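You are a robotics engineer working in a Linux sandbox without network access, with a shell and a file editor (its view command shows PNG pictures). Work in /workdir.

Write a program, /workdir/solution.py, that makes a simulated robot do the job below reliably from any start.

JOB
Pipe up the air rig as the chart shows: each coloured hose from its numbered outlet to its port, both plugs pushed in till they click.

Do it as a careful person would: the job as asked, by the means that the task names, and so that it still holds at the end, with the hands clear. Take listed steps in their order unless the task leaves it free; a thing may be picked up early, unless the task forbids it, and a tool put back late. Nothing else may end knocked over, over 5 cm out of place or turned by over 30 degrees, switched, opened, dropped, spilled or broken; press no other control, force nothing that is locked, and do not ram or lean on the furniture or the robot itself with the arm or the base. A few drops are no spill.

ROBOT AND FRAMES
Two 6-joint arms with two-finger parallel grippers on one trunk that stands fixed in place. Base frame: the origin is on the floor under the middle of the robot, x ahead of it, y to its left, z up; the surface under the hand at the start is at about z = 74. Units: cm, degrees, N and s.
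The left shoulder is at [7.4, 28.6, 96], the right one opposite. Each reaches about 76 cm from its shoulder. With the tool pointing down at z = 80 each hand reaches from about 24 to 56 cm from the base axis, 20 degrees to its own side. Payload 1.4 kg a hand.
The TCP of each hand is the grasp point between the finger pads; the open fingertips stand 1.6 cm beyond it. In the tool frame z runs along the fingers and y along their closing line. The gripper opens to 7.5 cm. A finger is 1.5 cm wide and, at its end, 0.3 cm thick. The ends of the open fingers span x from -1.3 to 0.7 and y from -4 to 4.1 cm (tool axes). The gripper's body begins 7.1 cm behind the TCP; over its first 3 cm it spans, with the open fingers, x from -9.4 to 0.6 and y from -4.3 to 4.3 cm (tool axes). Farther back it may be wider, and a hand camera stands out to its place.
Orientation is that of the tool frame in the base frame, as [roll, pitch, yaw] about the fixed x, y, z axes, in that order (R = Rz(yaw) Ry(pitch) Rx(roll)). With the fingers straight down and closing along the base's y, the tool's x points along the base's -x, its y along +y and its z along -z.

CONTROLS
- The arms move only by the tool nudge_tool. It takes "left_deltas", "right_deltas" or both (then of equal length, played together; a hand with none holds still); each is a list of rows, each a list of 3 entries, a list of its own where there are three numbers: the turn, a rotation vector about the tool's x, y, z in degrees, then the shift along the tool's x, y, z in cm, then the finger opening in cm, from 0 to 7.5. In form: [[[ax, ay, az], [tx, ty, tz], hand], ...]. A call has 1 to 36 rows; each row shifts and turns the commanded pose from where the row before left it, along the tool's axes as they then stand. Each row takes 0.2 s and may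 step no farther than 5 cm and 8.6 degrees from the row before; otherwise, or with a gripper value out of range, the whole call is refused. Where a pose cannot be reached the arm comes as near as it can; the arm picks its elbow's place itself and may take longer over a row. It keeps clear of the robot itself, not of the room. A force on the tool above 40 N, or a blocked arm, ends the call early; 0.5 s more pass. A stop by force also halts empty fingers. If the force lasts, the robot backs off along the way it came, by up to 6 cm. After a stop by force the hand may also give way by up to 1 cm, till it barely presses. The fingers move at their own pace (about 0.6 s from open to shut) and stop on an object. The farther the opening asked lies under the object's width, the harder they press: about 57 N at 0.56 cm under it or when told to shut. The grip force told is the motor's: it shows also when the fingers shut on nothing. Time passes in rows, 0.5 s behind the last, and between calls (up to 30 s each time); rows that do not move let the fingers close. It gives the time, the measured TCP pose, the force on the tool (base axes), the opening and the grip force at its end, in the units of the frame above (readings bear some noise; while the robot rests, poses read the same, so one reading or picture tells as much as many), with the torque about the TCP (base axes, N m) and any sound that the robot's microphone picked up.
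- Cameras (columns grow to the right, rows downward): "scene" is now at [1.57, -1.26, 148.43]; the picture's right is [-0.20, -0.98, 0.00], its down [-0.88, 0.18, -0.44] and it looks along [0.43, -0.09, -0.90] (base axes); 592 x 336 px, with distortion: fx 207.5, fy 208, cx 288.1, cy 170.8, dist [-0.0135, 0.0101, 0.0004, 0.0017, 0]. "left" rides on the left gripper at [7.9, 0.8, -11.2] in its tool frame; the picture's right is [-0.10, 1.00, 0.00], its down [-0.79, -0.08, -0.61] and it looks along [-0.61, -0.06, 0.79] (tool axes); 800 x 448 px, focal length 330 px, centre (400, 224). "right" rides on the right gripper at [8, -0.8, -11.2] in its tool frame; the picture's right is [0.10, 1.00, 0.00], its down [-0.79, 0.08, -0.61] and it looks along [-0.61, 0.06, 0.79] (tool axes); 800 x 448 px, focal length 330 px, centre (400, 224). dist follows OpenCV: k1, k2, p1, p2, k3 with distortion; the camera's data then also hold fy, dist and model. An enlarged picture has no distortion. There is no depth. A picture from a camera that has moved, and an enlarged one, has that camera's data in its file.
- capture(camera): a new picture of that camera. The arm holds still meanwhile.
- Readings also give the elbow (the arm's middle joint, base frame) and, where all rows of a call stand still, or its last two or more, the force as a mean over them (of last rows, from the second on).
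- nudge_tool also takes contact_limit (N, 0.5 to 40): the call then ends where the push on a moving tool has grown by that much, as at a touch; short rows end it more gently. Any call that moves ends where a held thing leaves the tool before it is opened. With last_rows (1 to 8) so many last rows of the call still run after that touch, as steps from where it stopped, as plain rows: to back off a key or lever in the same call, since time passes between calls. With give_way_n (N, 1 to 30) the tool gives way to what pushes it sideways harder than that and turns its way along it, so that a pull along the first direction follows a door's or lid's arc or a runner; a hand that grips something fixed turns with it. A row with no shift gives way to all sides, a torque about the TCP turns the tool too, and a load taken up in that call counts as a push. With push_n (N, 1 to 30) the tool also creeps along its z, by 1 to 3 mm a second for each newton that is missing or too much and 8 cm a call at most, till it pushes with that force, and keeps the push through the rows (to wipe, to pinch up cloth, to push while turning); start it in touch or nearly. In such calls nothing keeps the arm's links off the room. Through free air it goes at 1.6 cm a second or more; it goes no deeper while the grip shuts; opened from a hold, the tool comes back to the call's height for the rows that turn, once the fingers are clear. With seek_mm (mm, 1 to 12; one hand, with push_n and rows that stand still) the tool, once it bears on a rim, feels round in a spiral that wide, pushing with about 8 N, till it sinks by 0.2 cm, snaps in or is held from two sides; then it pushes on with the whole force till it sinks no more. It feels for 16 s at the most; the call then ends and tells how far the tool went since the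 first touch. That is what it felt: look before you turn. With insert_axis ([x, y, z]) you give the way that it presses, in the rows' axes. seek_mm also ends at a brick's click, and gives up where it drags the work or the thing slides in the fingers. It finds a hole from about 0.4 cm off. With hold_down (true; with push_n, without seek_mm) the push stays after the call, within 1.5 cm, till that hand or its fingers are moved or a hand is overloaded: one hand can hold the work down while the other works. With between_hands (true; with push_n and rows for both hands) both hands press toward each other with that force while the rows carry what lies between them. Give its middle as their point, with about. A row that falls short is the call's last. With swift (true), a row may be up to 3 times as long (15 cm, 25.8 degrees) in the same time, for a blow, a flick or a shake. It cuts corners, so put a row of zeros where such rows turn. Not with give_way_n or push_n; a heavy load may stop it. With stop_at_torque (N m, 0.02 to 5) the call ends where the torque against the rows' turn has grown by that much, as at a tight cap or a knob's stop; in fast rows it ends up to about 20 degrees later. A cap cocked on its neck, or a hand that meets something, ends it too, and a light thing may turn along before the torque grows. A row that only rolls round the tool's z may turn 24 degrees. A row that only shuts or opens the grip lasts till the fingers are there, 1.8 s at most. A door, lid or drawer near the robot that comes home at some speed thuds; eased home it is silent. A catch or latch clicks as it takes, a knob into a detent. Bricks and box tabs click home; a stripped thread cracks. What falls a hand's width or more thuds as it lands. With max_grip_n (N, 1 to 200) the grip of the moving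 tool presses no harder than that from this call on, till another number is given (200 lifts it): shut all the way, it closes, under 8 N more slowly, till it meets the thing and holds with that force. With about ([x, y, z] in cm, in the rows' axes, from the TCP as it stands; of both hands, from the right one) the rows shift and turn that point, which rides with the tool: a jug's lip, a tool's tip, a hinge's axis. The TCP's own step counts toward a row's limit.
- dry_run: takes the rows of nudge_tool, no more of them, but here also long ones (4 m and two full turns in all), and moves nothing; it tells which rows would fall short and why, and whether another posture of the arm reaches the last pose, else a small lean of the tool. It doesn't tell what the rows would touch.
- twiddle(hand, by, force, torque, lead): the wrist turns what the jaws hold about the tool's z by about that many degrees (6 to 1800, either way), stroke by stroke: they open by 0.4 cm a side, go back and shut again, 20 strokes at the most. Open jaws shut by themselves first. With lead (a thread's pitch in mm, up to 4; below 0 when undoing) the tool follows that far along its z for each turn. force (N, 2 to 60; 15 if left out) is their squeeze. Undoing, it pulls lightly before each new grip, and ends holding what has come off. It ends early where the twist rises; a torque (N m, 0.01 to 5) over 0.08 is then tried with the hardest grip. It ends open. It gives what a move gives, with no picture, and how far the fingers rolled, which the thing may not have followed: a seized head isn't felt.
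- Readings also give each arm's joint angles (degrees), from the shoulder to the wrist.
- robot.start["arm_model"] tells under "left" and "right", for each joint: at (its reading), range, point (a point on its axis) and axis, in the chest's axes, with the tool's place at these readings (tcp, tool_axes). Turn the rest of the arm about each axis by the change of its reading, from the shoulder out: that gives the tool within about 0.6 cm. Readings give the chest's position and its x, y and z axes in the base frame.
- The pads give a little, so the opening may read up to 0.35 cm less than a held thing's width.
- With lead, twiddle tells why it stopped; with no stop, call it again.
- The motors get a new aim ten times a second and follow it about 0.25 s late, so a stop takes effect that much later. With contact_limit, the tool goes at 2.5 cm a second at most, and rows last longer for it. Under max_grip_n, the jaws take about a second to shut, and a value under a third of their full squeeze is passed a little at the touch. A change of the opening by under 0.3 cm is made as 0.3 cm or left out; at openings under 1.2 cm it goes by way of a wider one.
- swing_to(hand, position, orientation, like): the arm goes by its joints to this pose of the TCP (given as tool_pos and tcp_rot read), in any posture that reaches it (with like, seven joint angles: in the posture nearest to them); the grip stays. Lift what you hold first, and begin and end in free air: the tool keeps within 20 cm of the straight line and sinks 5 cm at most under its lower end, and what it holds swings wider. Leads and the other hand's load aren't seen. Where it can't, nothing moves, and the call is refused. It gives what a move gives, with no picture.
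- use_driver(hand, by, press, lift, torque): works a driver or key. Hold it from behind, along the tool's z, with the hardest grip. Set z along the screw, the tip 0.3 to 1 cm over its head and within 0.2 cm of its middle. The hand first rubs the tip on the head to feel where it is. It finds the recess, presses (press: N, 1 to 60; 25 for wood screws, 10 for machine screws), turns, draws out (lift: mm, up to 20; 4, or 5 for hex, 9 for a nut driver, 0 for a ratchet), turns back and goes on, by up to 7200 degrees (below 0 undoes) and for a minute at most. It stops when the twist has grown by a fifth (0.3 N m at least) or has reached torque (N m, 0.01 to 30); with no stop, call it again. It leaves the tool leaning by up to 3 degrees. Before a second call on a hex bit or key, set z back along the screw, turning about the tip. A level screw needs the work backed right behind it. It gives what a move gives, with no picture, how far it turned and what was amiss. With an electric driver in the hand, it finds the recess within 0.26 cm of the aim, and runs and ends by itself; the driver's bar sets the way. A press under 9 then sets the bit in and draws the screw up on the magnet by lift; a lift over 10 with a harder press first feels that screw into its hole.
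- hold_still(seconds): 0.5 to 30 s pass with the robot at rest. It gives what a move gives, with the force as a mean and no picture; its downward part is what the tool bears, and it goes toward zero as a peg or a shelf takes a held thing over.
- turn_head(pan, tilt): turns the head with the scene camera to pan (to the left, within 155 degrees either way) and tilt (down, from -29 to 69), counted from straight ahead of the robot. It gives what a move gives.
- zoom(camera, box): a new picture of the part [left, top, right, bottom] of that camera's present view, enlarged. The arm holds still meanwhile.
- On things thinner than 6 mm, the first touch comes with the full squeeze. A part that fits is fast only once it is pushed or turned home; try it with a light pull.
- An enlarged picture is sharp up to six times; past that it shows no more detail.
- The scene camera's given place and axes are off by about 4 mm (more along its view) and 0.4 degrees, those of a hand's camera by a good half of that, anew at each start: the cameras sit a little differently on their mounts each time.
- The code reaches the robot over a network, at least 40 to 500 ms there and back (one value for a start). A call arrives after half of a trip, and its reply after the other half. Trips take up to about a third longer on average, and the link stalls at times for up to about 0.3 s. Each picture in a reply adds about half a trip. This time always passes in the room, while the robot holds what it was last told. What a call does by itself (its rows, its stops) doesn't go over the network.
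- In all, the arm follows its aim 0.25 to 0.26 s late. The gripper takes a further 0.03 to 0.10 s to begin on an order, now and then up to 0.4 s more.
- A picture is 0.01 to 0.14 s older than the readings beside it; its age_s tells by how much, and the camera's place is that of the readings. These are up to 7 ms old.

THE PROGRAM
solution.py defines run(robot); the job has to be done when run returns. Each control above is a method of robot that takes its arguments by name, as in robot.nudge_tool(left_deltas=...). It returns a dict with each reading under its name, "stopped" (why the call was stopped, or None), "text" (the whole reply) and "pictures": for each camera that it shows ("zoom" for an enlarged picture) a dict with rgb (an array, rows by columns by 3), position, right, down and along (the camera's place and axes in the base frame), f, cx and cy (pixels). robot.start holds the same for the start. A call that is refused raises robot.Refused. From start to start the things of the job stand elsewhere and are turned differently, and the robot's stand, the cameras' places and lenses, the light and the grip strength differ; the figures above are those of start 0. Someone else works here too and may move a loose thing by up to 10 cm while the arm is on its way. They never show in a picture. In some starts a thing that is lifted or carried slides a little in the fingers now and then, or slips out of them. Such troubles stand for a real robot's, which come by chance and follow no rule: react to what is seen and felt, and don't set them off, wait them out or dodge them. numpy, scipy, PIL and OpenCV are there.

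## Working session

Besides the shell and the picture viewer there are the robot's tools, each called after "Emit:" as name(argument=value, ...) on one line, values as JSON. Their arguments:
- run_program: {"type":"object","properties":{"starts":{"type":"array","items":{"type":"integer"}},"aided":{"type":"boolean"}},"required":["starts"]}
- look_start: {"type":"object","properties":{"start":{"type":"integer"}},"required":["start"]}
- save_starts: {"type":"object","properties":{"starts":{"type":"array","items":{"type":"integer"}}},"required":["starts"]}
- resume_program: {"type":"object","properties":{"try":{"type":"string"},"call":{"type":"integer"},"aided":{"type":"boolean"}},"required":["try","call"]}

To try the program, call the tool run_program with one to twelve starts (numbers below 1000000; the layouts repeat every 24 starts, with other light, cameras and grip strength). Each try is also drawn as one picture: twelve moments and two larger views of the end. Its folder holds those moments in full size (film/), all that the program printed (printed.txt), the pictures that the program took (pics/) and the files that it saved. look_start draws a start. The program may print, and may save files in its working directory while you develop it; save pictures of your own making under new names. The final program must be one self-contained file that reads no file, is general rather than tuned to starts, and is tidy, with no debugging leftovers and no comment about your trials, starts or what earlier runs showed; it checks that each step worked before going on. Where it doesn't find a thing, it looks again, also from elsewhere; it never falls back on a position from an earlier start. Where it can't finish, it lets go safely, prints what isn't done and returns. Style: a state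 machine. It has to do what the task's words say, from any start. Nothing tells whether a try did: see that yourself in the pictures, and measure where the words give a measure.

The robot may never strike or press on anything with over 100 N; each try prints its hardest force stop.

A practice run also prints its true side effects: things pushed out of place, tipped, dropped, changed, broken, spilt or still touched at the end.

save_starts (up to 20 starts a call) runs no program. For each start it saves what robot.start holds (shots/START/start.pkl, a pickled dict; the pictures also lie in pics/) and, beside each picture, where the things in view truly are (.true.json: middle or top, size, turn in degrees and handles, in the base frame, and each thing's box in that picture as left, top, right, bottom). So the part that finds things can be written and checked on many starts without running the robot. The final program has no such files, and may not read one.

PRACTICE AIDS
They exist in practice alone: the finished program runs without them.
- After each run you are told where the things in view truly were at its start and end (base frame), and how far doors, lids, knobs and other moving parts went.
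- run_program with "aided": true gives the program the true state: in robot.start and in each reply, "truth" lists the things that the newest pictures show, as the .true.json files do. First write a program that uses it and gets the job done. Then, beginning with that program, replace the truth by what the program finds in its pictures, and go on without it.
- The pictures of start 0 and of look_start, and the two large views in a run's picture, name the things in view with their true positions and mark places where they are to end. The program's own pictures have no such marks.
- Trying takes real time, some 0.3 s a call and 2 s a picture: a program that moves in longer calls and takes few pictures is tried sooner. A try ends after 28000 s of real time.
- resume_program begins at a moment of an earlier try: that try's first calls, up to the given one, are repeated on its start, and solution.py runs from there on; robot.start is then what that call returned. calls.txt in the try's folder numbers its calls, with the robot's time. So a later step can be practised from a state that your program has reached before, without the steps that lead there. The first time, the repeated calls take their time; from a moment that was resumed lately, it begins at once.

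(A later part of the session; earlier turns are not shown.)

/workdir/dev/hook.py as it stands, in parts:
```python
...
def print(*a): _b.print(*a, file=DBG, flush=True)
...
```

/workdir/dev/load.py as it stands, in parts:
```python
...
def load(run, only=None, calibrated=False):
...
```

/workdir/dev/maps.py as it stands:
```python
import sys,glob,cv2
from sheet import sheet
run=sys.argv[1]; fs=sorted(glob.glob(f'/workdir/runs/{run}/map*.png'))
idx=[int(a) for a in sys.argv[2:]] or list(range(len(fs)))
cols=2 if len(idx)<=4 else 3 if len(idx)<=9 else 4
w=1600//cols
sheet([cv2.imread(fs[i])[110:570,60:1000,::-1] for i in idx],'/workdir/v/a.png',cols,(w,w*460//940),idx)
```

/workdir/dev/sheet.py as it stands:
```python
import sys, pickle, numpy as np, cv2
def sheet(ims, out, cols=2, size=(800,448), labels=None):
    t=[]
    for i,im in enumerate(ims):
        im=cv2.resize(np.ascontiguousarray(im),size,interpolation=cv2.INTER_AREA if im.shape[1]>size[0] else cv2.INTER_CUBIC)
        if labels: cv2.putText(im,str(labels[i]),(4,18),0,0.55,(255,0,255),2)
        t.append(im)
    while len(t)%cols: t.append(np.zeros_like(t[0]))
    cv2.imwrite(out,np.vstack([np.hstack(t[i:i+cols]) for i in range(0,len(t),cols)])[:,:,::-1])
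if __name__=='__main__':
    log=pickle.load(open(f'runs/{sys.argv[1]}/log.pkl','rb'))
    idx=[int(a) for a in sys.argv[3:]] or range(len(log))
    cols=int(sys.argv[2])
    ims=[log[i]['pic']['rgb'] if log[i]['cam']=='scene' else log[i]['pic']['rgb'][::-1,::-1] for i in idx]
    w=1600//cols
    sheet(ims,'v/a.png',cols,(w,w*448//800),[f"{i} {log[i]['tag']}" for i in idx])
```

```bash
cd /workdir; grep -A14 "^#8 " runs/041_start160/dbg.txt | cut -c1-220; python - <<'E'
import pickle,numpy as np
np.set_printoptions(precision=2,suppress=True,linewidth=200)
L=pickle.load(open('runs/041_start160/log.pkl','rb'))
for p in L['plays']:
    if 474<=p['n']<=490: 
        r=p['reply']; s=p['side']
        print(p['n'],p['tag'],r[s+'_tool_pos'],r[s+'_wrist_force'],r[s+'_width'],p['stop'] and p['stop'][:60], p['cmd'], p['q'])
E
cd dev; python maps.py 041_start160 8 10 11
```

```text
#8 call 390 t 764 n=5 cpu 0.1 left black r0.4 p-13 [38.98 30.86] h92 t30  -> CLAMP SHUT
  settled 0.27 [-0.2   0.01  0.19]
  held [0.79 0.02 0.51] pitch -0.1 score 0.51 hole [0. 0.] tip [-3.42  0.07 -0.09]
  > put_back 405
#9 call 426 t 842 n=5 cpu 0.1 left black r0.3 p-3 [39.06 28.95] h95 t30  -> CLAMP SHUT
  settled 0.17 [0.05 0.   0.16]
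  held [-0.07 -0.01  0.75] pitch -1.4 score 0.42 hole [0.01 0.08] tip [-2.57  0.14  0.  ]
    poke 0 [0.23 0.04 0.14] lead [-0.15  0.3 ]
    F 12 [1.   0.08 0.3 ] [-8.  -3.2  0.4] el 79      -> [0.83 0.19 0.14]
    F 21 [1.83 0.19 0.4 ] [-31.4   8.7   0.1] el 77  SNAP    -> [1.46 0.28 0.17]
    -> [ 1.17 -0.17  0.14]
    F 12 [1.6  0.1  0.27] [-23.3   8.1   2.3] el 77      -> [1.43 0.2  0.15]
The black plug is home in CLAMP SHUT
#10 call 468 t 929 n=4 cpu 0.7 left yellow [53.93 58.63] h30 t15 HOSE -> (array([32.92, 66.66]), 1)
  settled 0.52 [-0.36 -0.21  0.31]
474 take_hose [52.75, 57.44, 75.92] [-11.0, -6.1, 0.8] 2.46 None [-30.01  79.49  27.52  61.12  90.38  -1.89] [-30.46  77.18  30.08  59.34  89.52  -2.53]
475 take_hose [53.12, 57.65, 76.91] [-3.6, -2.2, -2.8] 2.46 None [-30.01  75.39  27.18  61.12  90.38  -1.89] [-30.44  77.18  27.88  60.64  89.56  -2.6 ]
476 take_hose [53.39, 57.78, 77.05] [11.8, 7.7, -2.2] 2.46 None [-30.01  74.77  29.36  58.79  90.38  -1.89] [-30.4   76.43  29.15  59.21  89.63  -2.54]
477 take_hose [53.03, 57.69, 75.8] [-10.1, -5.9, 4.0] 2.46 None [-30.46  78.4   31.59  55.87  89.41  -2.79] [-30.4   76.82  31.13  57.65  89.63  -2.61]
478 take_hose [53.04, 57.69, 75.76] [-14.1, -8.1, 5.5] 2.46 None [-30.46  78.8   31.6   54.62  89.41  -2.79] [-30.4   76.91  31.05  57.64  89.63  -2.7 ]
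479 take_hose [53.06, 57.71, 75.76] [8.5, 5.2, 7.5] 2.46 None [-30.46  79.11  31.76  54.53  89.41  -2.79] [-30.4   76.8   31.28  57.42  89.63  -2.71]
480 take_hose [53.17, 57.84, 75.76] [-4.2, -2.6, 7.5] 0.36 None None [-30.4   76.8   31.4   57.    89.73  -2.7 ]
481 take_hose [53.29, 57.92, 75.72] [-7.3, -4.4, 6.0] 0.45 None None [-30.4   76.85  31.33  56.61  89.73  -2.69]
482 draw_clear [48.43, 63.67, 76.66] [6.4, 4.9, -0.3] 0.45 None [-38.74  76.43  29.47  60.31  86.97 -10.73] [-38.24  75.84  31.1   59.59  87.64 -10.02]
483 lay [32.46, 66.21, 78.02] [1.9, 1.3, 1.7] 0.45 None [-54.23  47.2   85.1   39.21  77.7  -54.42] [-53.86  46.61  84.53  39.76  78.22 -53.41]
484 lay [32.74, 66.51, 76.47] [0.4, -1.6, 4.1] 0.45 None [-54.44  49.98  86.34  35.18  77.23 -54.85] [-53.97  48.22  85.6   36.05  78.   -53.86]
485 let_go [32.76, 66.52, 76.45] [1.5, -3.4, 3.2] 2.65 None None [-53.96  48.31  85.48  36.19  77.96 -54.36]
486 let_go [32.6, 66.02, 78.84] [0.0, 0.8, 1.2] 2.65 stopped in row 5 (left hand): the arm was blocked; the comma [-53.96  42.19  81.48  45.31  77.96 -54.36] [-53.73  46.14  83.28  42.22  77.96 -54.3 ]
488 let_go [32.63, 65.99, 78.85] [-1.7, -1.3, -0.5] 2.65 None None [-53.67  46.12  83.3   42.21  77.96 -54.25]
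489 let_go [32.38, 65.68, 83.49] [-0.4, -0.9, -3.9] 2.65 None [-53.67  40.78  78.1   51.77  77.96 -54.25] [-53.66  41.94  79.39  51.06  77.96 -54.2 ]
490 survey [27.12, 13.76, 93.97] [-3.0, 2.9, -3.2] 7.46 None [ 32.69   7.89 105.43  66.33  89.66  30.11] [ 32.53   7.   106.32  66.01  89.39  29.23]
```

View /workdir/v/a.png

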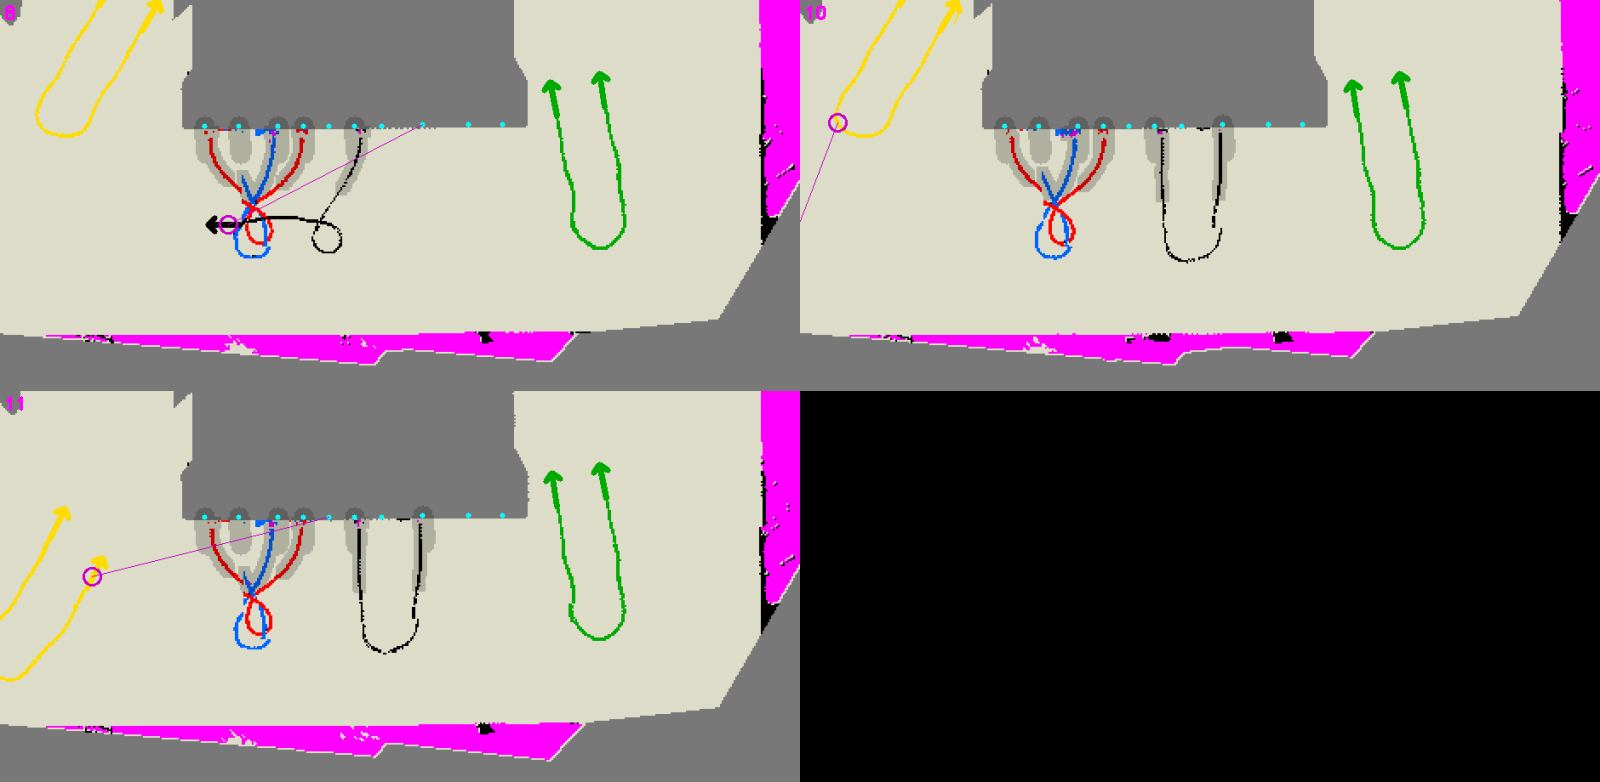

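```bash
cd /workdir; rm -rf src_ok041; cp -r src src_ok041; cat dev/final.sh; sh dev/final.sh; md5sum solution.py; wc -l solution.py; grep -nE "open\(|pickle|truth|dbg|DBG" solution.py; python -m pyflakes solution.py 2>&1 | head
```

```text
cd /workdir && cat src/*.py | python -c "
import re,sys
s=sys.stdin.read(); s=re.sub(r'\n+(# -{20,})', r'\n\n\n\1', s); s=re.sub(r'\n{4,}','\n\n\n',s); sys.stdout.write(s)" > solution.py && python -m py_compile solution.py && rm -rf __pycache__
3bf77fd19da9035ea9561ef78321562d  solution.py
1991 solution.py
python3.13: No module named pyflakes
```

Emit:
run_program(starts=[24300,24325,24350,24375,24400,24425,24450,24475,24500,24525,24550,24575])

```text
start 24300: the program ran to its end; ended at 1132 s after 649 calls; force stops 0; side effects: none; picture: runs/042_start24300/film.png
truly, at the start (base frame, cm): blue air hose middle [32.0, 13.1, 74.5]; blue hose plug middle [44.8, 15.5, 74.6], turned -99.0 degrees; blue hose plug middle [39.4, 1.8, 75.1], turned -131.0 degrees; red air hose middle [38.8, 6.4, 74.3]; red hose plug middle [50.3, 9.2, 74.6], turned -99.0 degrees; red hose plug middle [49.9, 1.1, 74.6], turned -96.0 degrees; yellow air hose middle [52.9, 49.5, 74.3]; yellow hose plug middle [66.5, 50.9, 74.6], turned -99.0 degrees; yellow hose plug middle [65.3, 43.8, 74.6], turned -99.0 degrees; black air hose middle [39.5, 23.0, 74.3]; black hose plug middle [50.9, 26.4, 74.6], turned -91.0 degrees; black hose plug middle [50.9, 19.2, 74.6], turned -91.0 degrees; green air hose middle [46.8, -16.6, 74.3]; green hose plug middle [60.3, -14.3, 74.6], turned -96.0 degrees; green hose plug middle [59.6, -21.5, 74.6], turned -96.0 degrees
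truly, at the end (base frame, cm): blue air hose middle [41.9, 26.9, 75.9]; blue hose plug middle [52.4, 23.2, 77.6], turned -90.0 degrees; blue hose plug middle [52.4, 28.8, 77.6], turned -90.0 degrees; red air hose middle [42.9, 26.6, 76.2]; red hose plug middle [52.4, 19.4, 77.6], turned -90.0 degrees; red hose plug middle [52.4, 33.8, 77.6], turned -90.0 degrees; yellow air hose middle [42.1, 5.3, 76.2]; yellow hose plug middle [52.4, -4.8, 77.6], turned -90.0 degrees; yellow hose plug middle [52.4, 15.6, 77.6], turned -90.0 degrees; black air hose middle [42.3, 6.7, 75.8]; black hose plug middle [52.4, 1.8, 77.6], turned -90.0 degrees; black hose plug middle [52.4, 11.8, 77.6], turned -90.0 degrees; green air hose middle [41.5, -1.0, 76.1]; green hose plug middle [52.4, -9.8, 77.6], turned -90.0 degrees; green hose plug middle [52.4, 8.0, 77.6], turned -90.0 degrees
The blue plug is home in 1
The blue plug is home in LID DOWN
The red plug is home in 2
The red plug is home in LID UP
The black plug is home in 4
The black plug is home in CLAMP SHUT
The yellow plug is home in 3
The yellow plug is home in SWING OVER
The green plug is home in SWING HOME
The green plug is home in 5
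All hoses are plugged in.

start 24325: the program ran to its end; ended at 1154 s after 617 calls; force stops 0; side effects: none; picture: runs/042_start24325/film.png
truly, at the start (base frame, cm): blue air hose middle [37.0, 13.6, 74.3]; blue hose plug middle [48.5, 16.9, 74.6], turned -91.0 degrees; blue hose plug middle [48.3, 9.7, 74.6], turned -91.0 degrees; red air hose middle [31.9, -6.0, 74.3]; red hose plug middle [41.1, 1.7, 74.6], turned -67.0 degrees; red hose plug middle [43.8, -4.9, 74.6], turned -67.0 degrees; yellow air hose middle [60.1, 41.4, 74.3]; yellow hose plug middle [72.6, 46.8, 74.6], turned -82.0 degrees; yellow hose plug middle [73.6, 39.7, 74.6], turned -82.0 degrees; black air hose middle [34.1, 29.1, 74.3]; black hose plug middle [46.0, 29.5, 74.6], turned -105.0 degrees; black hose plug middle [44.1, 22.6, 74.6], turned -105.0 degrees; green air hose middle [42.3, -29.3, 74.3]; green hose plug middle [53.7, -21.8, 74.6], turned -72.0 degrees; green hose plug middle [56.0, -28.6, 74.6], turned -72.0 degrees
truly, at the end (base frame, cm): blue air hose middle [41.9, 27.0, 75.9]; blue hose plug middle [52.4, 23.2, 77.6], turned -90.0 degrees; blue hose plug middle [52.4, 28.8, 77.6], turned -90.0 degrees; red air hose middle [42.9, 26.6, 76.2]; red hose plug middle [52.4, 19.4, 77.6], turned -90.0 degrees; red hose plug middle [52.4, 33.8, 77.6], turned -90.0 degrees; yellow air hose middle [42.1, 5.3, 76.2]; yellow hose plug middle [52.4, -4.8, 77.6], turned -90.0 degrees; yellow hose plug middle [52.4, 15.6, 77.6], turned -90.0 degrees; black air hose middle [42.3, 6.7, 75.9]; black hose plug middle [52.4, 1.8, 77.6], turned -90.0 degrees; black hose plug middle [52.4, 11.8, 77.6], turned -90.0 degrees; green air hose middle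 [41.5, -1.1, 76.2]; green hose plug middle [52.4, -9.8, 77.6], turned -90.0 degrees; green hose plug middle [52.4, 8.0, 77.6], turned -90.0 degrees
The blue plug is home in 1
The blue plug is home in LID DOWN
The red plug is home in 2
The red plug is home in LID UP
The black plug is home in 4
The black plug is home in CLAMP SHUT
The yellow plug is home in 3
The yellow plug is home in SWING OVER
The green plug is home in SWING HOME
The green plug is home in 5
All hoses are plugged in.

start 24350: the program ran to its end; ended at 1272 s after 761 calls; force stops 0; side effects: none; picture: runs/042_start24350/film.png
truly, at the start (base frame, cm): blue air hose middle [32.3, 4.2, 74.3]; blue hose plug middle [44.2, 4.7, 74.6], turned -105.0 degrees; blue hose plug middle [42.3, -2.2, 74.6], turned -105.0 degrees; red air hose middle [28.0, -9.7, 74.3]; red hose plug middle [39.8, -7.5, 74.6], turned -97.0 degrees; red hose plug middle [38.9, -14.7, 74.6], turned -97.0 degrees; yellow air hose middle [43.0, 42.9, 74.3]; black air hose middle [33.7, 18.3, 74.3]; black hose plug middle [44.4, 23.6, 74.6], turned -81.0 degrees; black hose plug middle [45.5, 16.5, 74.6], turned -81.0 degrees; green air hose middle [45.0, -22.9, 74.3]; green hose plug middle [59.2, -23.8, 74.7], turned -124.0 degrees; green hose plug middle [55.0, -29.6, 74.6], turned -125.0 degrees
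truly, at the end (base frame, cm): blue air hose middle [36.9, 17.1, 75.9]; blue hose plug middle [47.4, 13.2, 77.6], turned -90.0 degrees; blue hose plug middle [47.4, 18.8, 77.6], turned -90.0 degrees; red air hose middle [37.9, 16.7, 76.2]; red hose plug middle [47.4, 9.4, 77.6], turned -90.0 degrees; red hose plug middle [47.4, 23.8, 77.6], turned -90.0 degrees; yellow air hose middle [42.7, -8.6, 77.0]; yellow hose plug middle [47.4, 5.6, 77.6], turned -90.0 degrees; yellow hose plug middle [47.4, -14.8, 77.6], turned 91.0 degrees; black air hose middle [37.3, -3.3, 76.0]; black hose plug middle [47.4, -8.2, 77.6], turned -90.0 degrees; black hose plug middle [47.4, 1.8, 77.6], turned -90.0 degrees; green air hose middle [38.0, -10.0, 77.3]; green hose plug middle [47.4, -2.0, 77.6], turned -90.0 degrees; green hose plug middle [47.3, -19.7, 77.6], turned -92.0 degrees
The blue plug is home in 1
The blue plug is home in LID DOWN
The red plug is home in 2
The red plug is home in LID UP
The black plug is home in 4
The black plug is home in CLAMP SHUT
The yellow plug is home in 3
The yellow plug is home in SWING OVER
The green plug is home in SWING HOME
The green plug is home in 5
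All hoses are plugged in.

start 24375: the program ran to its end; ended at 1243 s after 599 calls; force stops 0; side effects: none; picture: runs/042_start24375/film.png
truly, at the start (base frame, cm): blue air hose middle [34.6, 12.1, 74.3]; blue hose plug middle [45.8, 16.1, 74.6], turned -88.0 degrees; blue hose plug middle [46.1, 8.9, 74.6], turned -88.0 degrees; red air hose middle [36.9, 1.1, 74.3]; red hose plug middle [48.0, 5.5, 74.6], turned -86.0 degrees; red hose plug middle [48.5, -1.7, 74.6], turned -86.0 degrees; yellow air hose middle [58.6, 43.7, 74.3]; yellow hose plug middle [72.2, 42.1, 74.6], turned -112.0 degrees; yellow hose plug middle [69.5, 35.4, 74.6], turned -112.0 degrees; black air hose middle [35.2, 26.8, 74.3]; black hose plug middle [46.3, 31.3, 74.6], turned -85.0 degrees; black hose plug middle [46.9, 24.1, 74.6], turned -85.0 degrees; green air hose middle [34.7, -16.2, 74.3]; green hose plug middle [46.2, -8.9, 74.6], turned -73.0 degrees; green hose plug middle [48.4, -15.7, 74.6], turned -73.0 degrees
truly, at the end (base frame, cm): blue air hose middle [41.9, 26.9, 75.9]; blue hose plug middle [52.4, 23.2, 77.6], turned -90.0 degrees; blue hose plug middle [52.4, 28.8, 77.6], turned -90.0 degrees; red air hose middle [42.9, 26.5, 76.2]; red hose plug middle [52.4, 19.4, 77.6], turned -90.0 degrees; red hose plug middle [52.4, 33.8, 77.6], turned -90.0 degrees; yellow air hose middle [42.1, 5.3, 76.2]; yellow hose plug middle [52.4, -4.8, 77.6], turned -91.0 degrees; yellow hose plug middle [52.4, 15.6, 77.6], turned -90.0 degrees; black air hose middle [42.3, 6.8, 75.8]; black hose plug middle [52.4, 1.8, 77.6], turned -90.0 degrees; black hose plug middle [52.4, 11.8, 77.6], turned -90.0 degrees; green air hose middle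 [41.5, -1.1, 76.1]; green hose plug middle [52.4, -9.8, 77.6], turned -90.0 degrees; green hose plug middle [52.4, 8.0, 77.6], turned -90.0 degrees
The blue plug is home in 1
The blue plug is home in LID DOWN
The red plug is home in 2
The red plug is home in LID UP
The black plug is home in 4
The black plug is home in CLAMP SHUT
The yellow plug is home in 3
The yellow plug is home in SWING OVER
The green plug is home in SWING HOME
The green plug is home in 5
All hoses are plugged in.

start 24400: the program ran to its end; ended at 1371 s after 697 calls; force stops 0; side effects: none; picture: runs/042_start24400/film.png
truly, at the start (base frame, cm): blue air hose middle [35.2, 12.2, 74.3]; blue hose plug middle [46.7, 15.3, 74.6], turned -92.0 degrees; blue hose plug middle [46.4, 8.1, 74.6], turned -92.0 degrees; red air hose middle [38.4, -3.9, 74.3]; red hose plug middle [49.5, 0.5, 74.6], turned -86.0 degrees; red hose plug middle [50.0, -6.7, 74.6], turned -86.0 degrees; yellow air hose middle [60.5, 51.8, 74.3]; yellow hose plug middle [73.6, 48.0, 74.6], turned -122.0 degrees; yellow hose plug middle [69.9, 41.8, 74.6], turned -122.0 degrees; black air hose middle [38.2, 25.6, 74.3]; black hose plug middle [48.3, 31.9, 74.6], turned -75.0 degrees; black hose plug middle [50.1, 25.0, 74.6], turned -75.0 degrees; green air hose middle [44.9, -23.0, 74.3]; green hose plug middle [57.3, -17.3, 74.6], turned -80.0 degrees; green hose plug middle [58.5, -24.4, 74.6], turned -80.0 degrees
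truly, at the end (base frame, cm): blue air hose middle [41.9, 27.0, 75.9]; blue hose plug middle [52.4, 23.2, 77.6], turned -90.0 degrees; blue hose plug middle [52.4, 28.8, 77.6], turned -90.0 degrees; red air hose middle [43.0, 26.6, 76.2]; red hose plug middle [52.4, 19.4, 77.6], turned -90.0 degrees; red hose plug middle [52.4, 33.8, 77.6], turned -90.0 degrees; yellow air hose middle [42.1, 5.4, 76.2]; yellow hose plug middle [52.4, -4.8, 77.6], turned -90.0 degrees; yellow hose plug middle [52.4, 15.6, 77.6], turned -90.0 degrees; black air hose middle [42.3, 6.8, 75.8]; black hose plug middle [52.4, 1.8, 77.6], turned -90.0 degrees; black hose plug middle [52.4, 11.8, 77.6], turned -90.0 degrees; green air hose middle [41.6, -0.9, 76.1]; green hose plug middle [52.4, -9.8, 77.6], turned -90.0 degrees; green hose plug middle [52.4, 8.0, 77.6], turned -90.0 degrees
The blue plug is home in 1
The blue plug is home in LID DOWN
The red plug is home in 2
The red plug is home in LID UP
The black plug is home in 4
The black plug is home in CLAMP SHUT
The yellow plug is home in 3
The yellow plug is home in SWING OVER
The green plug is home in SWING HOME
The green plug is home in 5
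All hoses are plugged in.

start 24425: the program ran to its end; ended at 1241 s after 718 calls; force stops 0; side effects: none; picture: runs/042_start24425/film.png
truly, at the start (base frame, cm): blue air hose middle [38.8, 1.0, 74.3]; blue hose plug middle [50.7, 2.3, 74.6], turned -101.0 degrees; blue hose plug middle [49.1, -4.7, 74.6], turned -99.0 degrees; red air hose middle [35.5, -4.5, 74.5]; red hose plug middle [46.9, -0.9, 74.6], turned -88.0 degrees; red hose plug middle [46.9, -8.1, 74.6], turned -90.0 degrees; yellow air hose middle [39.2, 44.9, 74.3]; yellow hose plug middle [52.7, 46.9, 74.6], turned -97.0 degrees; yellow hose plug middle [51.9, 39.8, 74.6], turned -97.0 degrees; black air hose middle [35.3, 12.4, 74.3]; black hose plug middle [46.6, 16.4, 74.6], turned -88.0 degrees; black hose plug middle [46.9, 9.2, 74.6], turned -88.0 degrees; green air hose middle [56.1, -20.4, 74.3]; green hose plug middle [69.2, -15.2, 74.6], turned -105.0 degrees; green hose plug middle [67.4, -22.1, 74.6], turned -105.0 degrees
truly, at the end (base frame, cm): blue air hose middle [41.8, 20.9, 76.1]; blue hose plug middle [52.4, 18.2, 77.6], turned -90.0 degrees; blue hose plug middle [52.4, 23.8, 77.6], turned -90.0 degrees; red air hose middle [43.1, 21.9, 76.1]; red hose plug middle [52.4, 14.4, 77.6], turned -90.0 degrees; red hose plug middle [52.4, 28.8, 77.6], turned -90.0 degrees; yellow air hose middle [42.6, -0.2, 76.2]; yellow hose plug middle [52.4, -9.8, 77.6], turned -91.0 degrees; yellow hose plug middle [52.4, 10.6, 77.6], turned -90.0 degrees; black air hose middle [42.3, 1.8, 75.8]; black hose plug middle [52.4, -3.2, 77.6], turned -90.0 degrees; black hose plug middle [52.4, 6.8, 77.6], turned -90.0 degrees; green air hose middle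 [42.0, -6.5, 76.2]; green hose plug middle [52.4, -14.8, 77.6], turned -90.0 degrees; green hose plug middle [52.4, 3.0, 77.6], turned -90.0 degrees
The blue plug is home in 1
The blue plug is home in LID DOWN
The red plug is home in 2
The red plug is home in LID UP
The black plug is home in 4
The black plug is home in CLAMP SHUT
The yellow plug is home in 3
The yellow plug is home in SWING OVER
The green plug is home in SWING HOME
The green plug is home in 5
All hoses are plugged in.

start 24450: the program ran to its end; ended at 1265 s after 744 calls; force stops 0; side effects: none; picture: runs/042_start24450/film.png
truly, at the start (base frame, cm): blue air hose middle [29.3, -2.8, 74.3]; blue hose plug middle [40.8, 0.4, 74.6], turned -92.0 degrees; blue hose plug middle [40.5, -6.8, 74.6], turned -92.0 degrees; red air hose middle [28.5, -17.8, 74.3]; red hose plug middle [39.4, -13.0, 74.6], turned -84.0 degrees; red hose plug middle [40.2, -20.2, 74.6], turned -84.0 degrees; yellow air hose middle [36.1, 31.3, 74.3]; yellow hose plug middle [49.7, 29.9, 74.6], turned -111.0 degrees; yellow hose plug middle [47.1, 23.2, 74.6], turned -111.0 degrees; black air hose middle [32.6, 12.1, 74.3]; black hose plug middle [44.6, 12.5, 74.6], turned -105.0 degrees; black hose plug middle [42.6, 5.5, 74.6], turned -105.0 degrees; green air hose middle [28.6, -35.8, 74.3]; green hose plug middle [39.8, -27.9, 74.6], turned -70.0 degrees; green hose plug middle [42.3, -34.7, 74.6], turned -70.0 degrees; air chart middle [70.7, -8.7, 87.3], turned -93.0 degrees
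truly, at the end (base frame, cm): blue air hose middle [37.0, 12.7, 75.9]; blue hose plug middle [47.4, 8.2, 77.6], turned -90.0 degrees; blue hose plug middle [47.4, 13.8, 77.6], turned -90.0 degrees; red air hose middle [38.0, 11.9, 76.2]; red hose plug middle [47.4, 4.4, 77.6], turned -90.0 degrees; red hose plug middle [47.4, 18.8, 77.6], turned -90.0 degrees; yellow air hose middle [43.4, -12.2, 77.5]; yellow hose plug middle [47.3, 0.6, 77.6], turned -90.0 degrees; yellow hose plug middle [47.4, -19.8, 77.6], turned -90.0 degrees; black air hose middle [37.3, -8.4, 75.9]; black hose plug middle [47.4, -13.2, 77.6], turned -91.0 degrees; black hose plug middle [47.4, -3.2, 77.6], turned -90.0 degrees; green air hose middle [36.5, -16.1, 76.1]; green hose plug middle [47.4, -24.8, 77.6], turned -90.0 degrees; green hose plug middle [47.4, -7.0, 77.6], turned -90.0 degrees
The blue plug is home in 1
The blue plug is home in LID DOWN
The red plug is home in 2
The red plug is home in LID UP
The black plug is home in 4
The black plug is home in CLAMP SHUT
The yellow plug is home in 3
The yellow plug is home in SWING OVER
The green plug is home in SWING HOME
The green plug is home in 5
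All hoses are plugged in.

start 24475: the program ran to its end; ended at 1266 s after 655 calls; force stops 0; side effects: none; picture: runs/042_start24475/film.png
truly, at the start (base frame, cm): blue air hose middle [36.5, 8.4, 74.3]; blue hose plug middle [46.2, 15.4, 74.6], turned -71.0 degrees; blue hose plug middle [48.5, 8.6, 74.6], turned -71.0 degrees; red air hose middle [36.2, -4.5, 74.3]; red hose plug middle [46.7, 1.1, 74.6], turned -80.0 degrees; red hose plug middle [48.0, -6.0, 74.6], turned -80.0 degrees; yellow air hose middle [45.3, 48.3, 74.3]; yellow hose plug middle [58.7, 45.8, 74.6], turned -116.0 degrees; yellow hose plug middle [55.5, 39.3, 74.6], turned -116.0 degrees; black air hose middle [39.1, 31.2, 74.3]; black hose plug middle [50.8, 29.0, 74.6], turned -118.0 degrees; black hose plug middle [47.4, 22.7, 74.6], turned -118.0 degrees; green air hose middle [37.5, -16.1, 74.3]; green hose plug middle [50.6, -19.9, 74.6], turned -121.0 degrees; green hose plug middle [46.9, -26.1, 74.6], turned -121.0 degrees
truly, at the end (base frame, cm): blue air hose middle [41.9, 27.0, 75.9]; blue hose plug middle [52.4, 23.2, 77.6], turned -90.0 degrees; blue hose plug middle [52.4, 28.8, 77.6], turned -90.0 degrees; red air hose middle [42.9, 26.6, 76.2]; red hose plug middle [52.4, 19.4, 77.6], turned -90.0 degrees; red hose plug middle [52.4, 33.8, 77.6], turned -90.0 degrees; yellow air hose middle [42.2, 5.3, 76.2]; yellow hose plug middle [52.4, -4.8, 77.6], turned -90.0 degrees; yellow hose plug middle [52.4, 15.6, 77.6], turned -90.0 degrees; black air hose middle [42.3, 6.8, 75.8]; black hose plug middle [52.4, 1.8, 77.6], turned -90.0 degrees; black hose plug middle [52.4, 11.8, 77.6], turned -90.0 degrees; green air hose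 middle [41.6, -0.9, 76.1]; green hose plug middle [52.4, -9.8, 77.6], turned -90.0 degrees; green hose plug middle [52.4, 8.0, 77.6], turned -90.0 degrees
The blue plug is home in 1
The blue plug is home in LID DOWN
The red plug is home in 2
The red plug is home in LID UP
The black plug is home in 4
The black plug is home in CLAMP SHUT
The yellow plug is home in 3
The yellow plug is home in SWING OVER
The green plug is home in SWING HOME
The green plug is home in 5
All hoses are plugged in.

start 24500: the program ran to its end; ended at 1673 s after 876 calls; force stops 2, the hardest at 40 N; side effects: none; picture: runs/042_start24500/film.png
truly, at the start (base frame, cm): blue air hose middle [29.6, 14.4, 74.3]; blue hose plug middle [41.4, 15.9, 74.6], turned -100.0 degrees; blue hose plug middle [40.2, 8.8, 74.6], turned -100.0 degrees; red air hose middle [33.0, -4.1, 74.3]; red hose plug middle [44.9, -2.8, 74.6], turned -102.0 degrees; red hose plug middle [43.4, -9.9, 74.6], turned -102.0 degrees; yellow air hose middle [30.9, 34.1, 74.4]; yellow hose plug middle [40.0, 44.0, 74.6], turned -57.0 degrees; yellow hose plug middle [44.0, 38.1, 74.6], turned -58.0 degrees; black air hose middle [27.9, 28.0, 74.4]; black hose plug middle [40.5, 30.8, 74.7], turned -92.0 degrees; black hose plug middle [37.3, 20.0, 74.6], turned -111.0 degrees; green air hose middle [31.9, -26.0, 74.3]; green hose plug middle [43.8, -19.3, 74.6], turned -76.0 degrees; green hose plug middle [45.6, -26.3, 74.6], turned -76.0 degrees
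truly, at the end (base frame, cm): blue air hose middle [36.5, 25.9, 76.0]; blue hose plug middle [47.4, 23.3, 77.6], turned -92.0 degrees; blue hose plug middle [47.4, 28.8, 77.6], turned -90.0 degrees; red air hose middle [38.1, 26.3, 76.2]; red hose plug middle [47.4, 19.4, 77.6], turned -90.0 degrees; red hose plug middle [47.4, 33.8, 77.6], turned -89.0 degrees; yellow air hose middle [37.4, 5.2, 75.9]; yellow hose plug middle [47.4, -4.8, 77.6], turned -90.0 degrees; yellow hose plug middle [47.4, 15.6, 77.6], turned -90.0 degrees; black air hose middle [39.9, 9.3, 76.9]; black hose plug middle [47.3, 1.8, 77.6], turned -89.0 degrees; black hose plug middle [47.4, 11.8, 77.6], turned -89.0 degrees; green air hose middle [36.5, -1.1, 76.0]; green hose plug middle [47.4, -9.8, 77.6], turned -90.0 degrees; green hose plug middle [47.4, 8.0, 77.6], turned -90.0 degrees
Trouble: the fingers shut on 2.0 cm
The blue plug is home in 1
The blue plug is home in LID DOWN
The red plug is home in 2
The red plug is home in LID UP
The black plug is home in 4
The black plug is home in CLAMP SHUT
The yellow hose is caught on something.
The yellow hose is caught on something.
The yellow plug is home in 3
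The yellow plug is home in SWING OVER
The green plug is home in SWING HOME
The green plug is home in 5
All hoses are plugged in.

start 24525: the program ran to its end; ended at 1714 s after 913 calls; force stops 0; side effects: none; picture: runs/042_start24525/film.png
truly, at the start (base frame, cm): blue air hose middle [32.1, -5.2, 74.5]; blue hose plug middle [44.8, -2.1, 74.6], turned -89.0 degrees; blue hose plug middle [41.9, -10.6, 74.6], turned -95.0 degrees; red air hose middle [25.8, -4.3, 74.3]; red hose plug middle [36.8, 0.5, 74.6], turned -84.0 degrees; red hose plug middle [37.5, -6.5, 74.6], turned -85.0 degrees; yellow air hose middle [37.6, 27.7, 74.3]; yellow hose plug middle [47.8, 36.1, 74.6], turned -61.0 degrees; yellow hose plug middle [51.4, 29.8, 74.6], turned -61.0 degrees; black air hose middle [29.8, 17.4, 74.3]; black hose plug middle [40.4, 22.7, 74.6], turned -81.0 degrees; black hose plug middle [41.6, 15.6, 74.6], turned -81.0 degrees; green air hose middle [29.2, -23.4, 74.3]; green hose plug middle [42.4, -26.9, 74.6], turned -120.0 degrees; green hose plug middle [38.8, -33.1, 74.6], turned -120.0 degrees
truly, at the end (base frame, cm): blue air hose middle [36.9, 17.1, 76.0]; blue hose plug middle [47.4, 13.2, 77.6], turned -90.0 degrees; blue hose plug middle [47.4, 18.8, 77.6], turned -90.0 degrees; red air hose middle [37.9, 16.8, 76.2]; red hose plug middle [47.4, 9.4, 77.6], turned -90.0 degrees; red hose plug middle [47.4, 23.8, 77.6], turned -90.0 degrees; yellow air hose middle [37.1, -5.0, 76.4]; yellow hose plug middle [47.4, -14.8, 77.6], turned -91.0 degrees; yellow hose plug middle [47.4, 5.6, 77.6], turned -90.0 degrees; black air hose middle [36.4, -2.4, 75.9]; black hose plug middle [47.4, 1.8, 77.6],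 turned -90.0 degrees; black hose plug middle [47.4, -8.2, 77.6], turned -90.0 degrees; green air hose middle [36.5, -10.9, 76.2]; green hose plug middle [47.4, -19.8, 77.6], turned -90.0 degrees; green hose plug middle [47.4, -2.0, 77.6], turned -90.0 degrees
The blue plug is home in 1
The blue plug is home in LID DOWN
The red plug is home in 2
The red plug is home in LID UP
The black plug is home in 4
Trouble: a move was stopped: stopped in row 20 (left hand): the arm was blocked; the commanded pose is now the measured one
The black plug is home in CLAMP SHUT
The yellow plug is home in 3
The yellow plug is home in SWING OVER
The green plug is home in SWING HOME
The green plug is home in 5
The black plug is home in 4
All hoses are plugged in.

start 24550: the program ran to its end; ended at 1118 s after 676 calls; force stops 0; side effects: none; picture: runs/042_start24550/film.png
truly, at the start (base frame, cm): blue air hose middle [33.6, -1.5, 74.5]; blue hose plug middle [44.2, 3.4, 74.6], turned -81.0 degrees; blue hose plug middle [45.3, -3.7, 74.6], turned -81.0 degrees; red air hose middle [31.1, -18.1, 74.3]; red hose plug middle [42.1, -13.7, 74.6], turned -86.0 degrees; red hose plug middle [42.7, -20.8, 74.6], turned -86.0 degrees; yellow air hose middle [31.3, 26.5, 74.3]; yellow hose plug middle [43.8, 32.0, 74.6], turned -82.0 degrees; yellow hose plug middle [44.8, 24.9, 74.6], turned -82.0 degrees; black air hose middle [28.0, 9.0, 74.3]; black hose plug middle [39.9, 8.2, 74.6], turned -111.0 degrees; black hose plug middle [37.3, 1.5, 74.6], turned -111.0 degrees; green air hose middle [55.9, -36.4, 74.3]; green hose plug middle [67.5, -28.5, 74.6], turned -76.0 degrees; green hose plug middle [69.2, -35.5, 74.6], turned -76.0 degrees
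truly, at the end (base frame, cm): blue air hose middle [37.2, 5.9, 76.0]; blue hose plug middle [47.4, 3.2, 77.6], turned -90.0 degrees; blue hose plug middle [47.4, 8.8, 77.6], turned -90.0 degrees; red air hose middle [37.9, 6.8, 76.6]; red hose plug middle [47.4, -0.6, 77.6], turned -90.0 degrees; red hose plug middle [47.4, 13.8, 77.6], turned -90.0 degrees; yellow air hose middle [37.2, -14.8, 76.2]; yellow hose plug middle [47.4, -24.8, 77.6], turned -90.0 degrees; yellow hose plug middle [47.4, -4.4, 77.6], turned -90.0 degrees; black air hose middle [37.3, -13.3, 75.8]; black hose plug middle [47.4, -18.2, 77.6], turned -90.0 degrees; black hose plug middle [47.4, -8.2, 77.6], turned -90.0 degrees; green air hose middle [36.5, -21.0, 76.1]; green hose plug middle [47.4, -29.8, 77.6], turned -90.0 degrees; green hose plug middle [47.4, -12.0, 77.6], turned -90.0 degrees
The blue plug is home in LID DOWN
The blue plug is home in 1
The red plug is home in 2
The red plug is home in LID UP
The black plug is home in 4
The black plug is home in CLAMP SHUT
The yellow plug is home in 3
The yellow plug is home in SWING OVER
The green plug is home in SWING HOME
The green plug is home in 5
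All hoses are plugged in.

start 24575: the program ran to its end; ended at 1494 s after 782 calls; force stops 1, the hardest at 40 N; side effects: none; picture: runs/042_start24575/film.png
truly, at the start (base frame, cm): blue air hose middle [34.2, 0.8, 74.3]; blue hose plug middle [45.6, 4.2, 74.6], turned -90.0 degrees; blue hose plug middle [45.5, -3.0, 74.6], turned -90.0 degrees; red air hose middle [31.6, -17.0, 74.3]; red hose plug middle [40.3, -8.9, 74.6], turned -65.0 degrees; red hose plug middle [43.4, -15.4, 74.6], turned -65.0 degrees; yellow air hose middle [44.3, 27.9, 74.3]; yellow hose plug middle [53.6, 37.2, 74.6], turned -54.0 degrees; yellow hose plug middle [57.8, 31.3, 74.6], turned -54.0 degrees; black air hose middle [29.9, 10.0, 74.3]; black hose plug middle [40.4, 15.8, 74.6], turned -78.0 degrees; black hose plug middle [41.8, 8.8, 74.6], turned -78.0 degrees; green air hose middle [57.0, -37.0, 74.3]; green hose plug middle [65.8, -26.6, 74.6], turned -55.0 degrees; green hose plug middle [69.9, -32.5, 74.6], turned -55.0 degrees
truly, at the end (base frame, cm): blue air hose middle [36.8, 16.7, 76.0]; blue hose plug middle [47.4, 13.2, 77.6], turned -90.0 degrees; blue hose plug middle [47.4, 18.8, 77.6], turned -90.0 degrees; red air hose middle [38.0, 16.4, 76.3]; red hose plug middle [47.4, 9.4, 77.6], turned -90.0 degrees; red hose plug middle [47.4, 23.8, 77.6], turned -89.0 degrees; yellow air hose middle [35.3, -3.4, 75.7]; yellow hose plug middle [47.4, 5.6, 77.6], turned -90.0 degrees; yellow hose plug middle [47.4, -14.8, 77.6], turned -90.0 degrees; black air hose middle [37.3, -3.2, 75.9]; black hose plug middle [47.4, -8.2, 77.6], turned -90.0 degrees; black hose plug middle [47.4, 1.8, 77.6], turned -90.0 degrees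; green air hose middle [37.4, -9.5, 76.9]; green hose plug middle [47.4, -2.0, 77.6], turned -90.0 degrees; green hose plug middle [47.4, -19.8, 77.6], turned -91.0 degrees
The blue plug is home in 1
The blue plug is home in LID DOWN
The red plug is home in 2
The red plug is home in LID UP
The black plug is home in 4
The black plug is home in CLAMP SHUT
The yellow plug is home in 3
The yellow plug is home in SWING OVER
Trouble: the hose is not where it was
The green plug is home in SWING HOME
The green plug is home in 5
All hoses are plugged in.
```

View /workdir/runs/042_start24525/film.png

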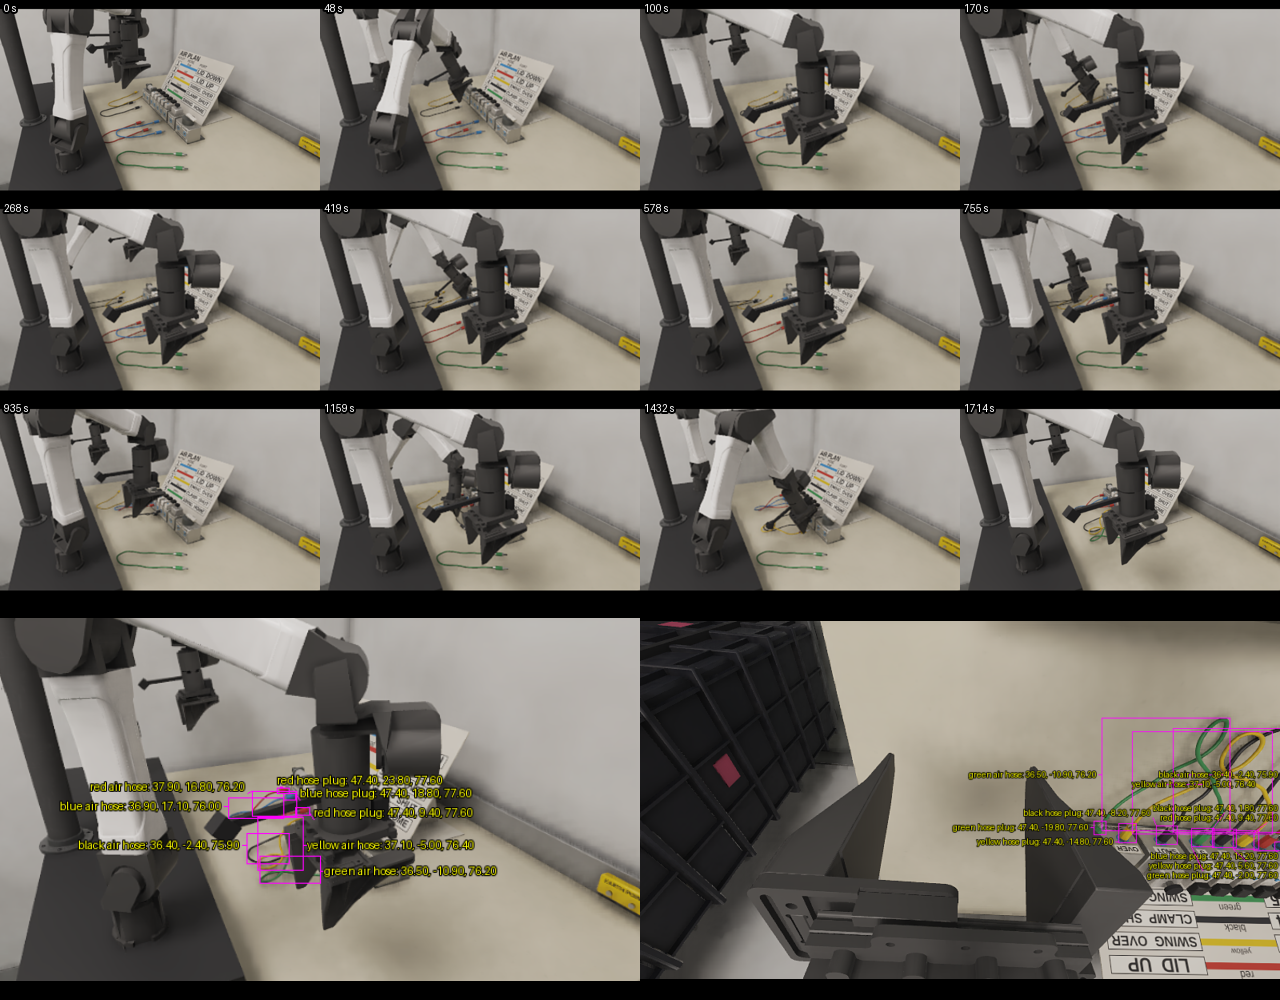

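```bash
cd /workdir/runs/042_start24525; ls . film; ls pics | wc -l; ls pics | grep png | tr '\n' ' ' | cut -c1-200; python - <<'E'
L=[l.split() for l in open('calls.txt')]
s=''
for l in L:
    s+={'nudge_tool':'n','capture':'C','zoom':'Z','swing_to':'S'}[l[3]]
for i in range(0,len(s),100): print(i+1,s[i:i+100], L[i][1])
E
```

```text
.:
calls.txt
film
film.png
pics
printed.txt
solution.py

film:
00_0s.png
01_48s.png
02_100s.png
03_170s.png
04_268s.png
05_419s.png
06_578s.png
07_755s.png
08_935s.png
09_1159s.png
10_1432s.png
11_1714s.png
488
000_left.png 000_right.png 000_scene.png 005_left.png 008_left.png 010_left.png 013_left.png 015_left.png 018_left.png 020_left.png 024_right.png 027_right.png 029_right.png 032_right.png 034_right.pn
1 nnnCnCnCnCnCnCnCnnCnCnCnCnCnCnCnCnnCnCnCnCnCnCnCnnCnCnCnSnCnnnnnnnnnnnnCnCnCnCnCnnCnCnCnSnCnnnnnnnnn 2.7
101 nnnnnCnCnCnCnCnnCnCnCnSnCnnnnnnnnnnnnnnCnCnCnCnCnnCnCnCnSnCnnnnnnnnnnZnnnnnnnnnnnnCnCnCnCnCnnCnCnCnS 183.8
201 nCnnnnnnnnnnnZnnnnSnnnnnnnnCnCnCnCnCnSnCnCnCnSnCnnnnnnnnnnnnCnCnCnCnCnnCnCnCnSnCnnnnnnnnnnnnnCnCnCnC 376.4
301 nCnnCnCnCnSnCnnnnnnnnnnZnnnnnnnnnnnnCnCnCnCnCnnCnCnCnSnCnnnnnnnnnZnnnnSnnnnnnnnCnCnCnCnCnSnCnCnCnSnC 560.0
401 nnnnnnnnnnnCnCnCnCnCnnCnCnCnSnCnnnnnnnnnZnnnnnnnnnnnnCnCnCnCnCnnCnCnCnSnCnnnnnnnnnnnnCnCnCnCnCnnCnCn 751.0
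501 CnSnCnnnnnnnnnnnnCnCnCnCnCnnCnCnCnSnCnnnnnnnnnnnSnnnCnCnCnCnCnSnCnCnCnSnCnnnnnnnnnnnnnnCnCnCnCnCnnCn 938.3
601 CnCnSnCnnnnnnnnnnnnnCnCnCnCnCnnCnCnCSnCnnnnnnnnnnZnnnnnnnnnnnnCnCnCnnCnCnCnCnCSnCnnnnnnnnZnnnnnnnnnn 1127.8
701 nnCnCnCnCnCnnCnCnCnSnCnnnnnnnnnnnnCnCnCnCnCnnCnCnCSnCnnnnnnnnnnZnnnnSnnnnnnnnCnCnCnSnCnCnCnCnCnSnCnn 1320.5
801 nnnnnnnZnnnnSnnnnnnnnCnCnCnSnCnCnCnCnCnSnCnnnnnnnnnZnnnnnnnnnnnnCnCnCnnCnCnCnCnCSnnnnnnnnnnnnnnCnCnC 1502.8
901 nCnCnnCnCnCnn 1691.3
```

```bash
cd /workdir/runs/042_start24525; python - <<'E'
import glob,cv2,numpy as np
L=[l.split() for l in open('calls.txt')]
caps=[int(l[0]) for l in L if l[3] in('capture','zoom')]
P=sorted(f for f in glob.glob('pics/*.png') if not f.startswith('pics/000'))
P.sort(key=lambda f:int(f.split('/')[1].split('_')[0]))
print(len(caps),len(P))
m=dict(zip(caps,P))
sel=[c for c in caps if 526<=c<=540][-3:]+[c for c in caps if 552<=c<=563][:6]+[c for c in caps if 864<=c<=880][2:8]
print([(c,m[c]) for c in sel])
ims=[]
for c in sel:
    im=cv2.resize(cv2.imread(m[c])[::-1,::-1],(600,336)); cv2.putText(im,str(c),(5,25),0,0.9,(255,0,255),2); ims.append(im)
while len(ims)%3: ims.append(ims[0]*0)
cv2.imwrite('/workdir/v/a.png',np.vstack([np.hstack(ims[i:i+3]) for i in range(0,len(ims),3)]))
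E
sed -n 536,554p calls.txt
```

```text
241 241
[(531, 'pics/587_right.png'), (533, 'pics/589_right.png'), (537, 'pics/593_left.png'), (553, 'pics/610_left.png'), (555, 'pics/612_left.png'), (557, 'pics/614_left.png'), (559, 'pics/616_left.png'), (561, 'pics/618_left.png'), (869, 'pics/934_right.png'), (872, 'pics/937_left.png'), (874, 'pics/939_left.png'), (876, 'pics/941_left.png'), (878, 'pics/943_left.png'), (880, 'pics/945_left.png')]
536 1009.6 s nudge_tool
537 1009.9 s capture
538 1011.6 s nudge_tool
539 1013.4 s nudge_tool
540 1015.2 s nudge_tool
541 1016.9 s nudge_tool
542 1018.7 s nudge_tool
543 1020.5 s nudge_tool
544 1022.3 s nudge_tool
545 1024.2 s nudge_tool
546 1025.4 s nudge_tool
547 1028.0 s nudge_tool
548 1033.3 s nudge_tool
549 1034.2 s swing_to
550 1036.0 s nudge_tool
551 1038.0 s nudge_tool
552 1041.7 s nudge_tool
553 1042.0 s capture
554 1044.3 s nudge_tool
```

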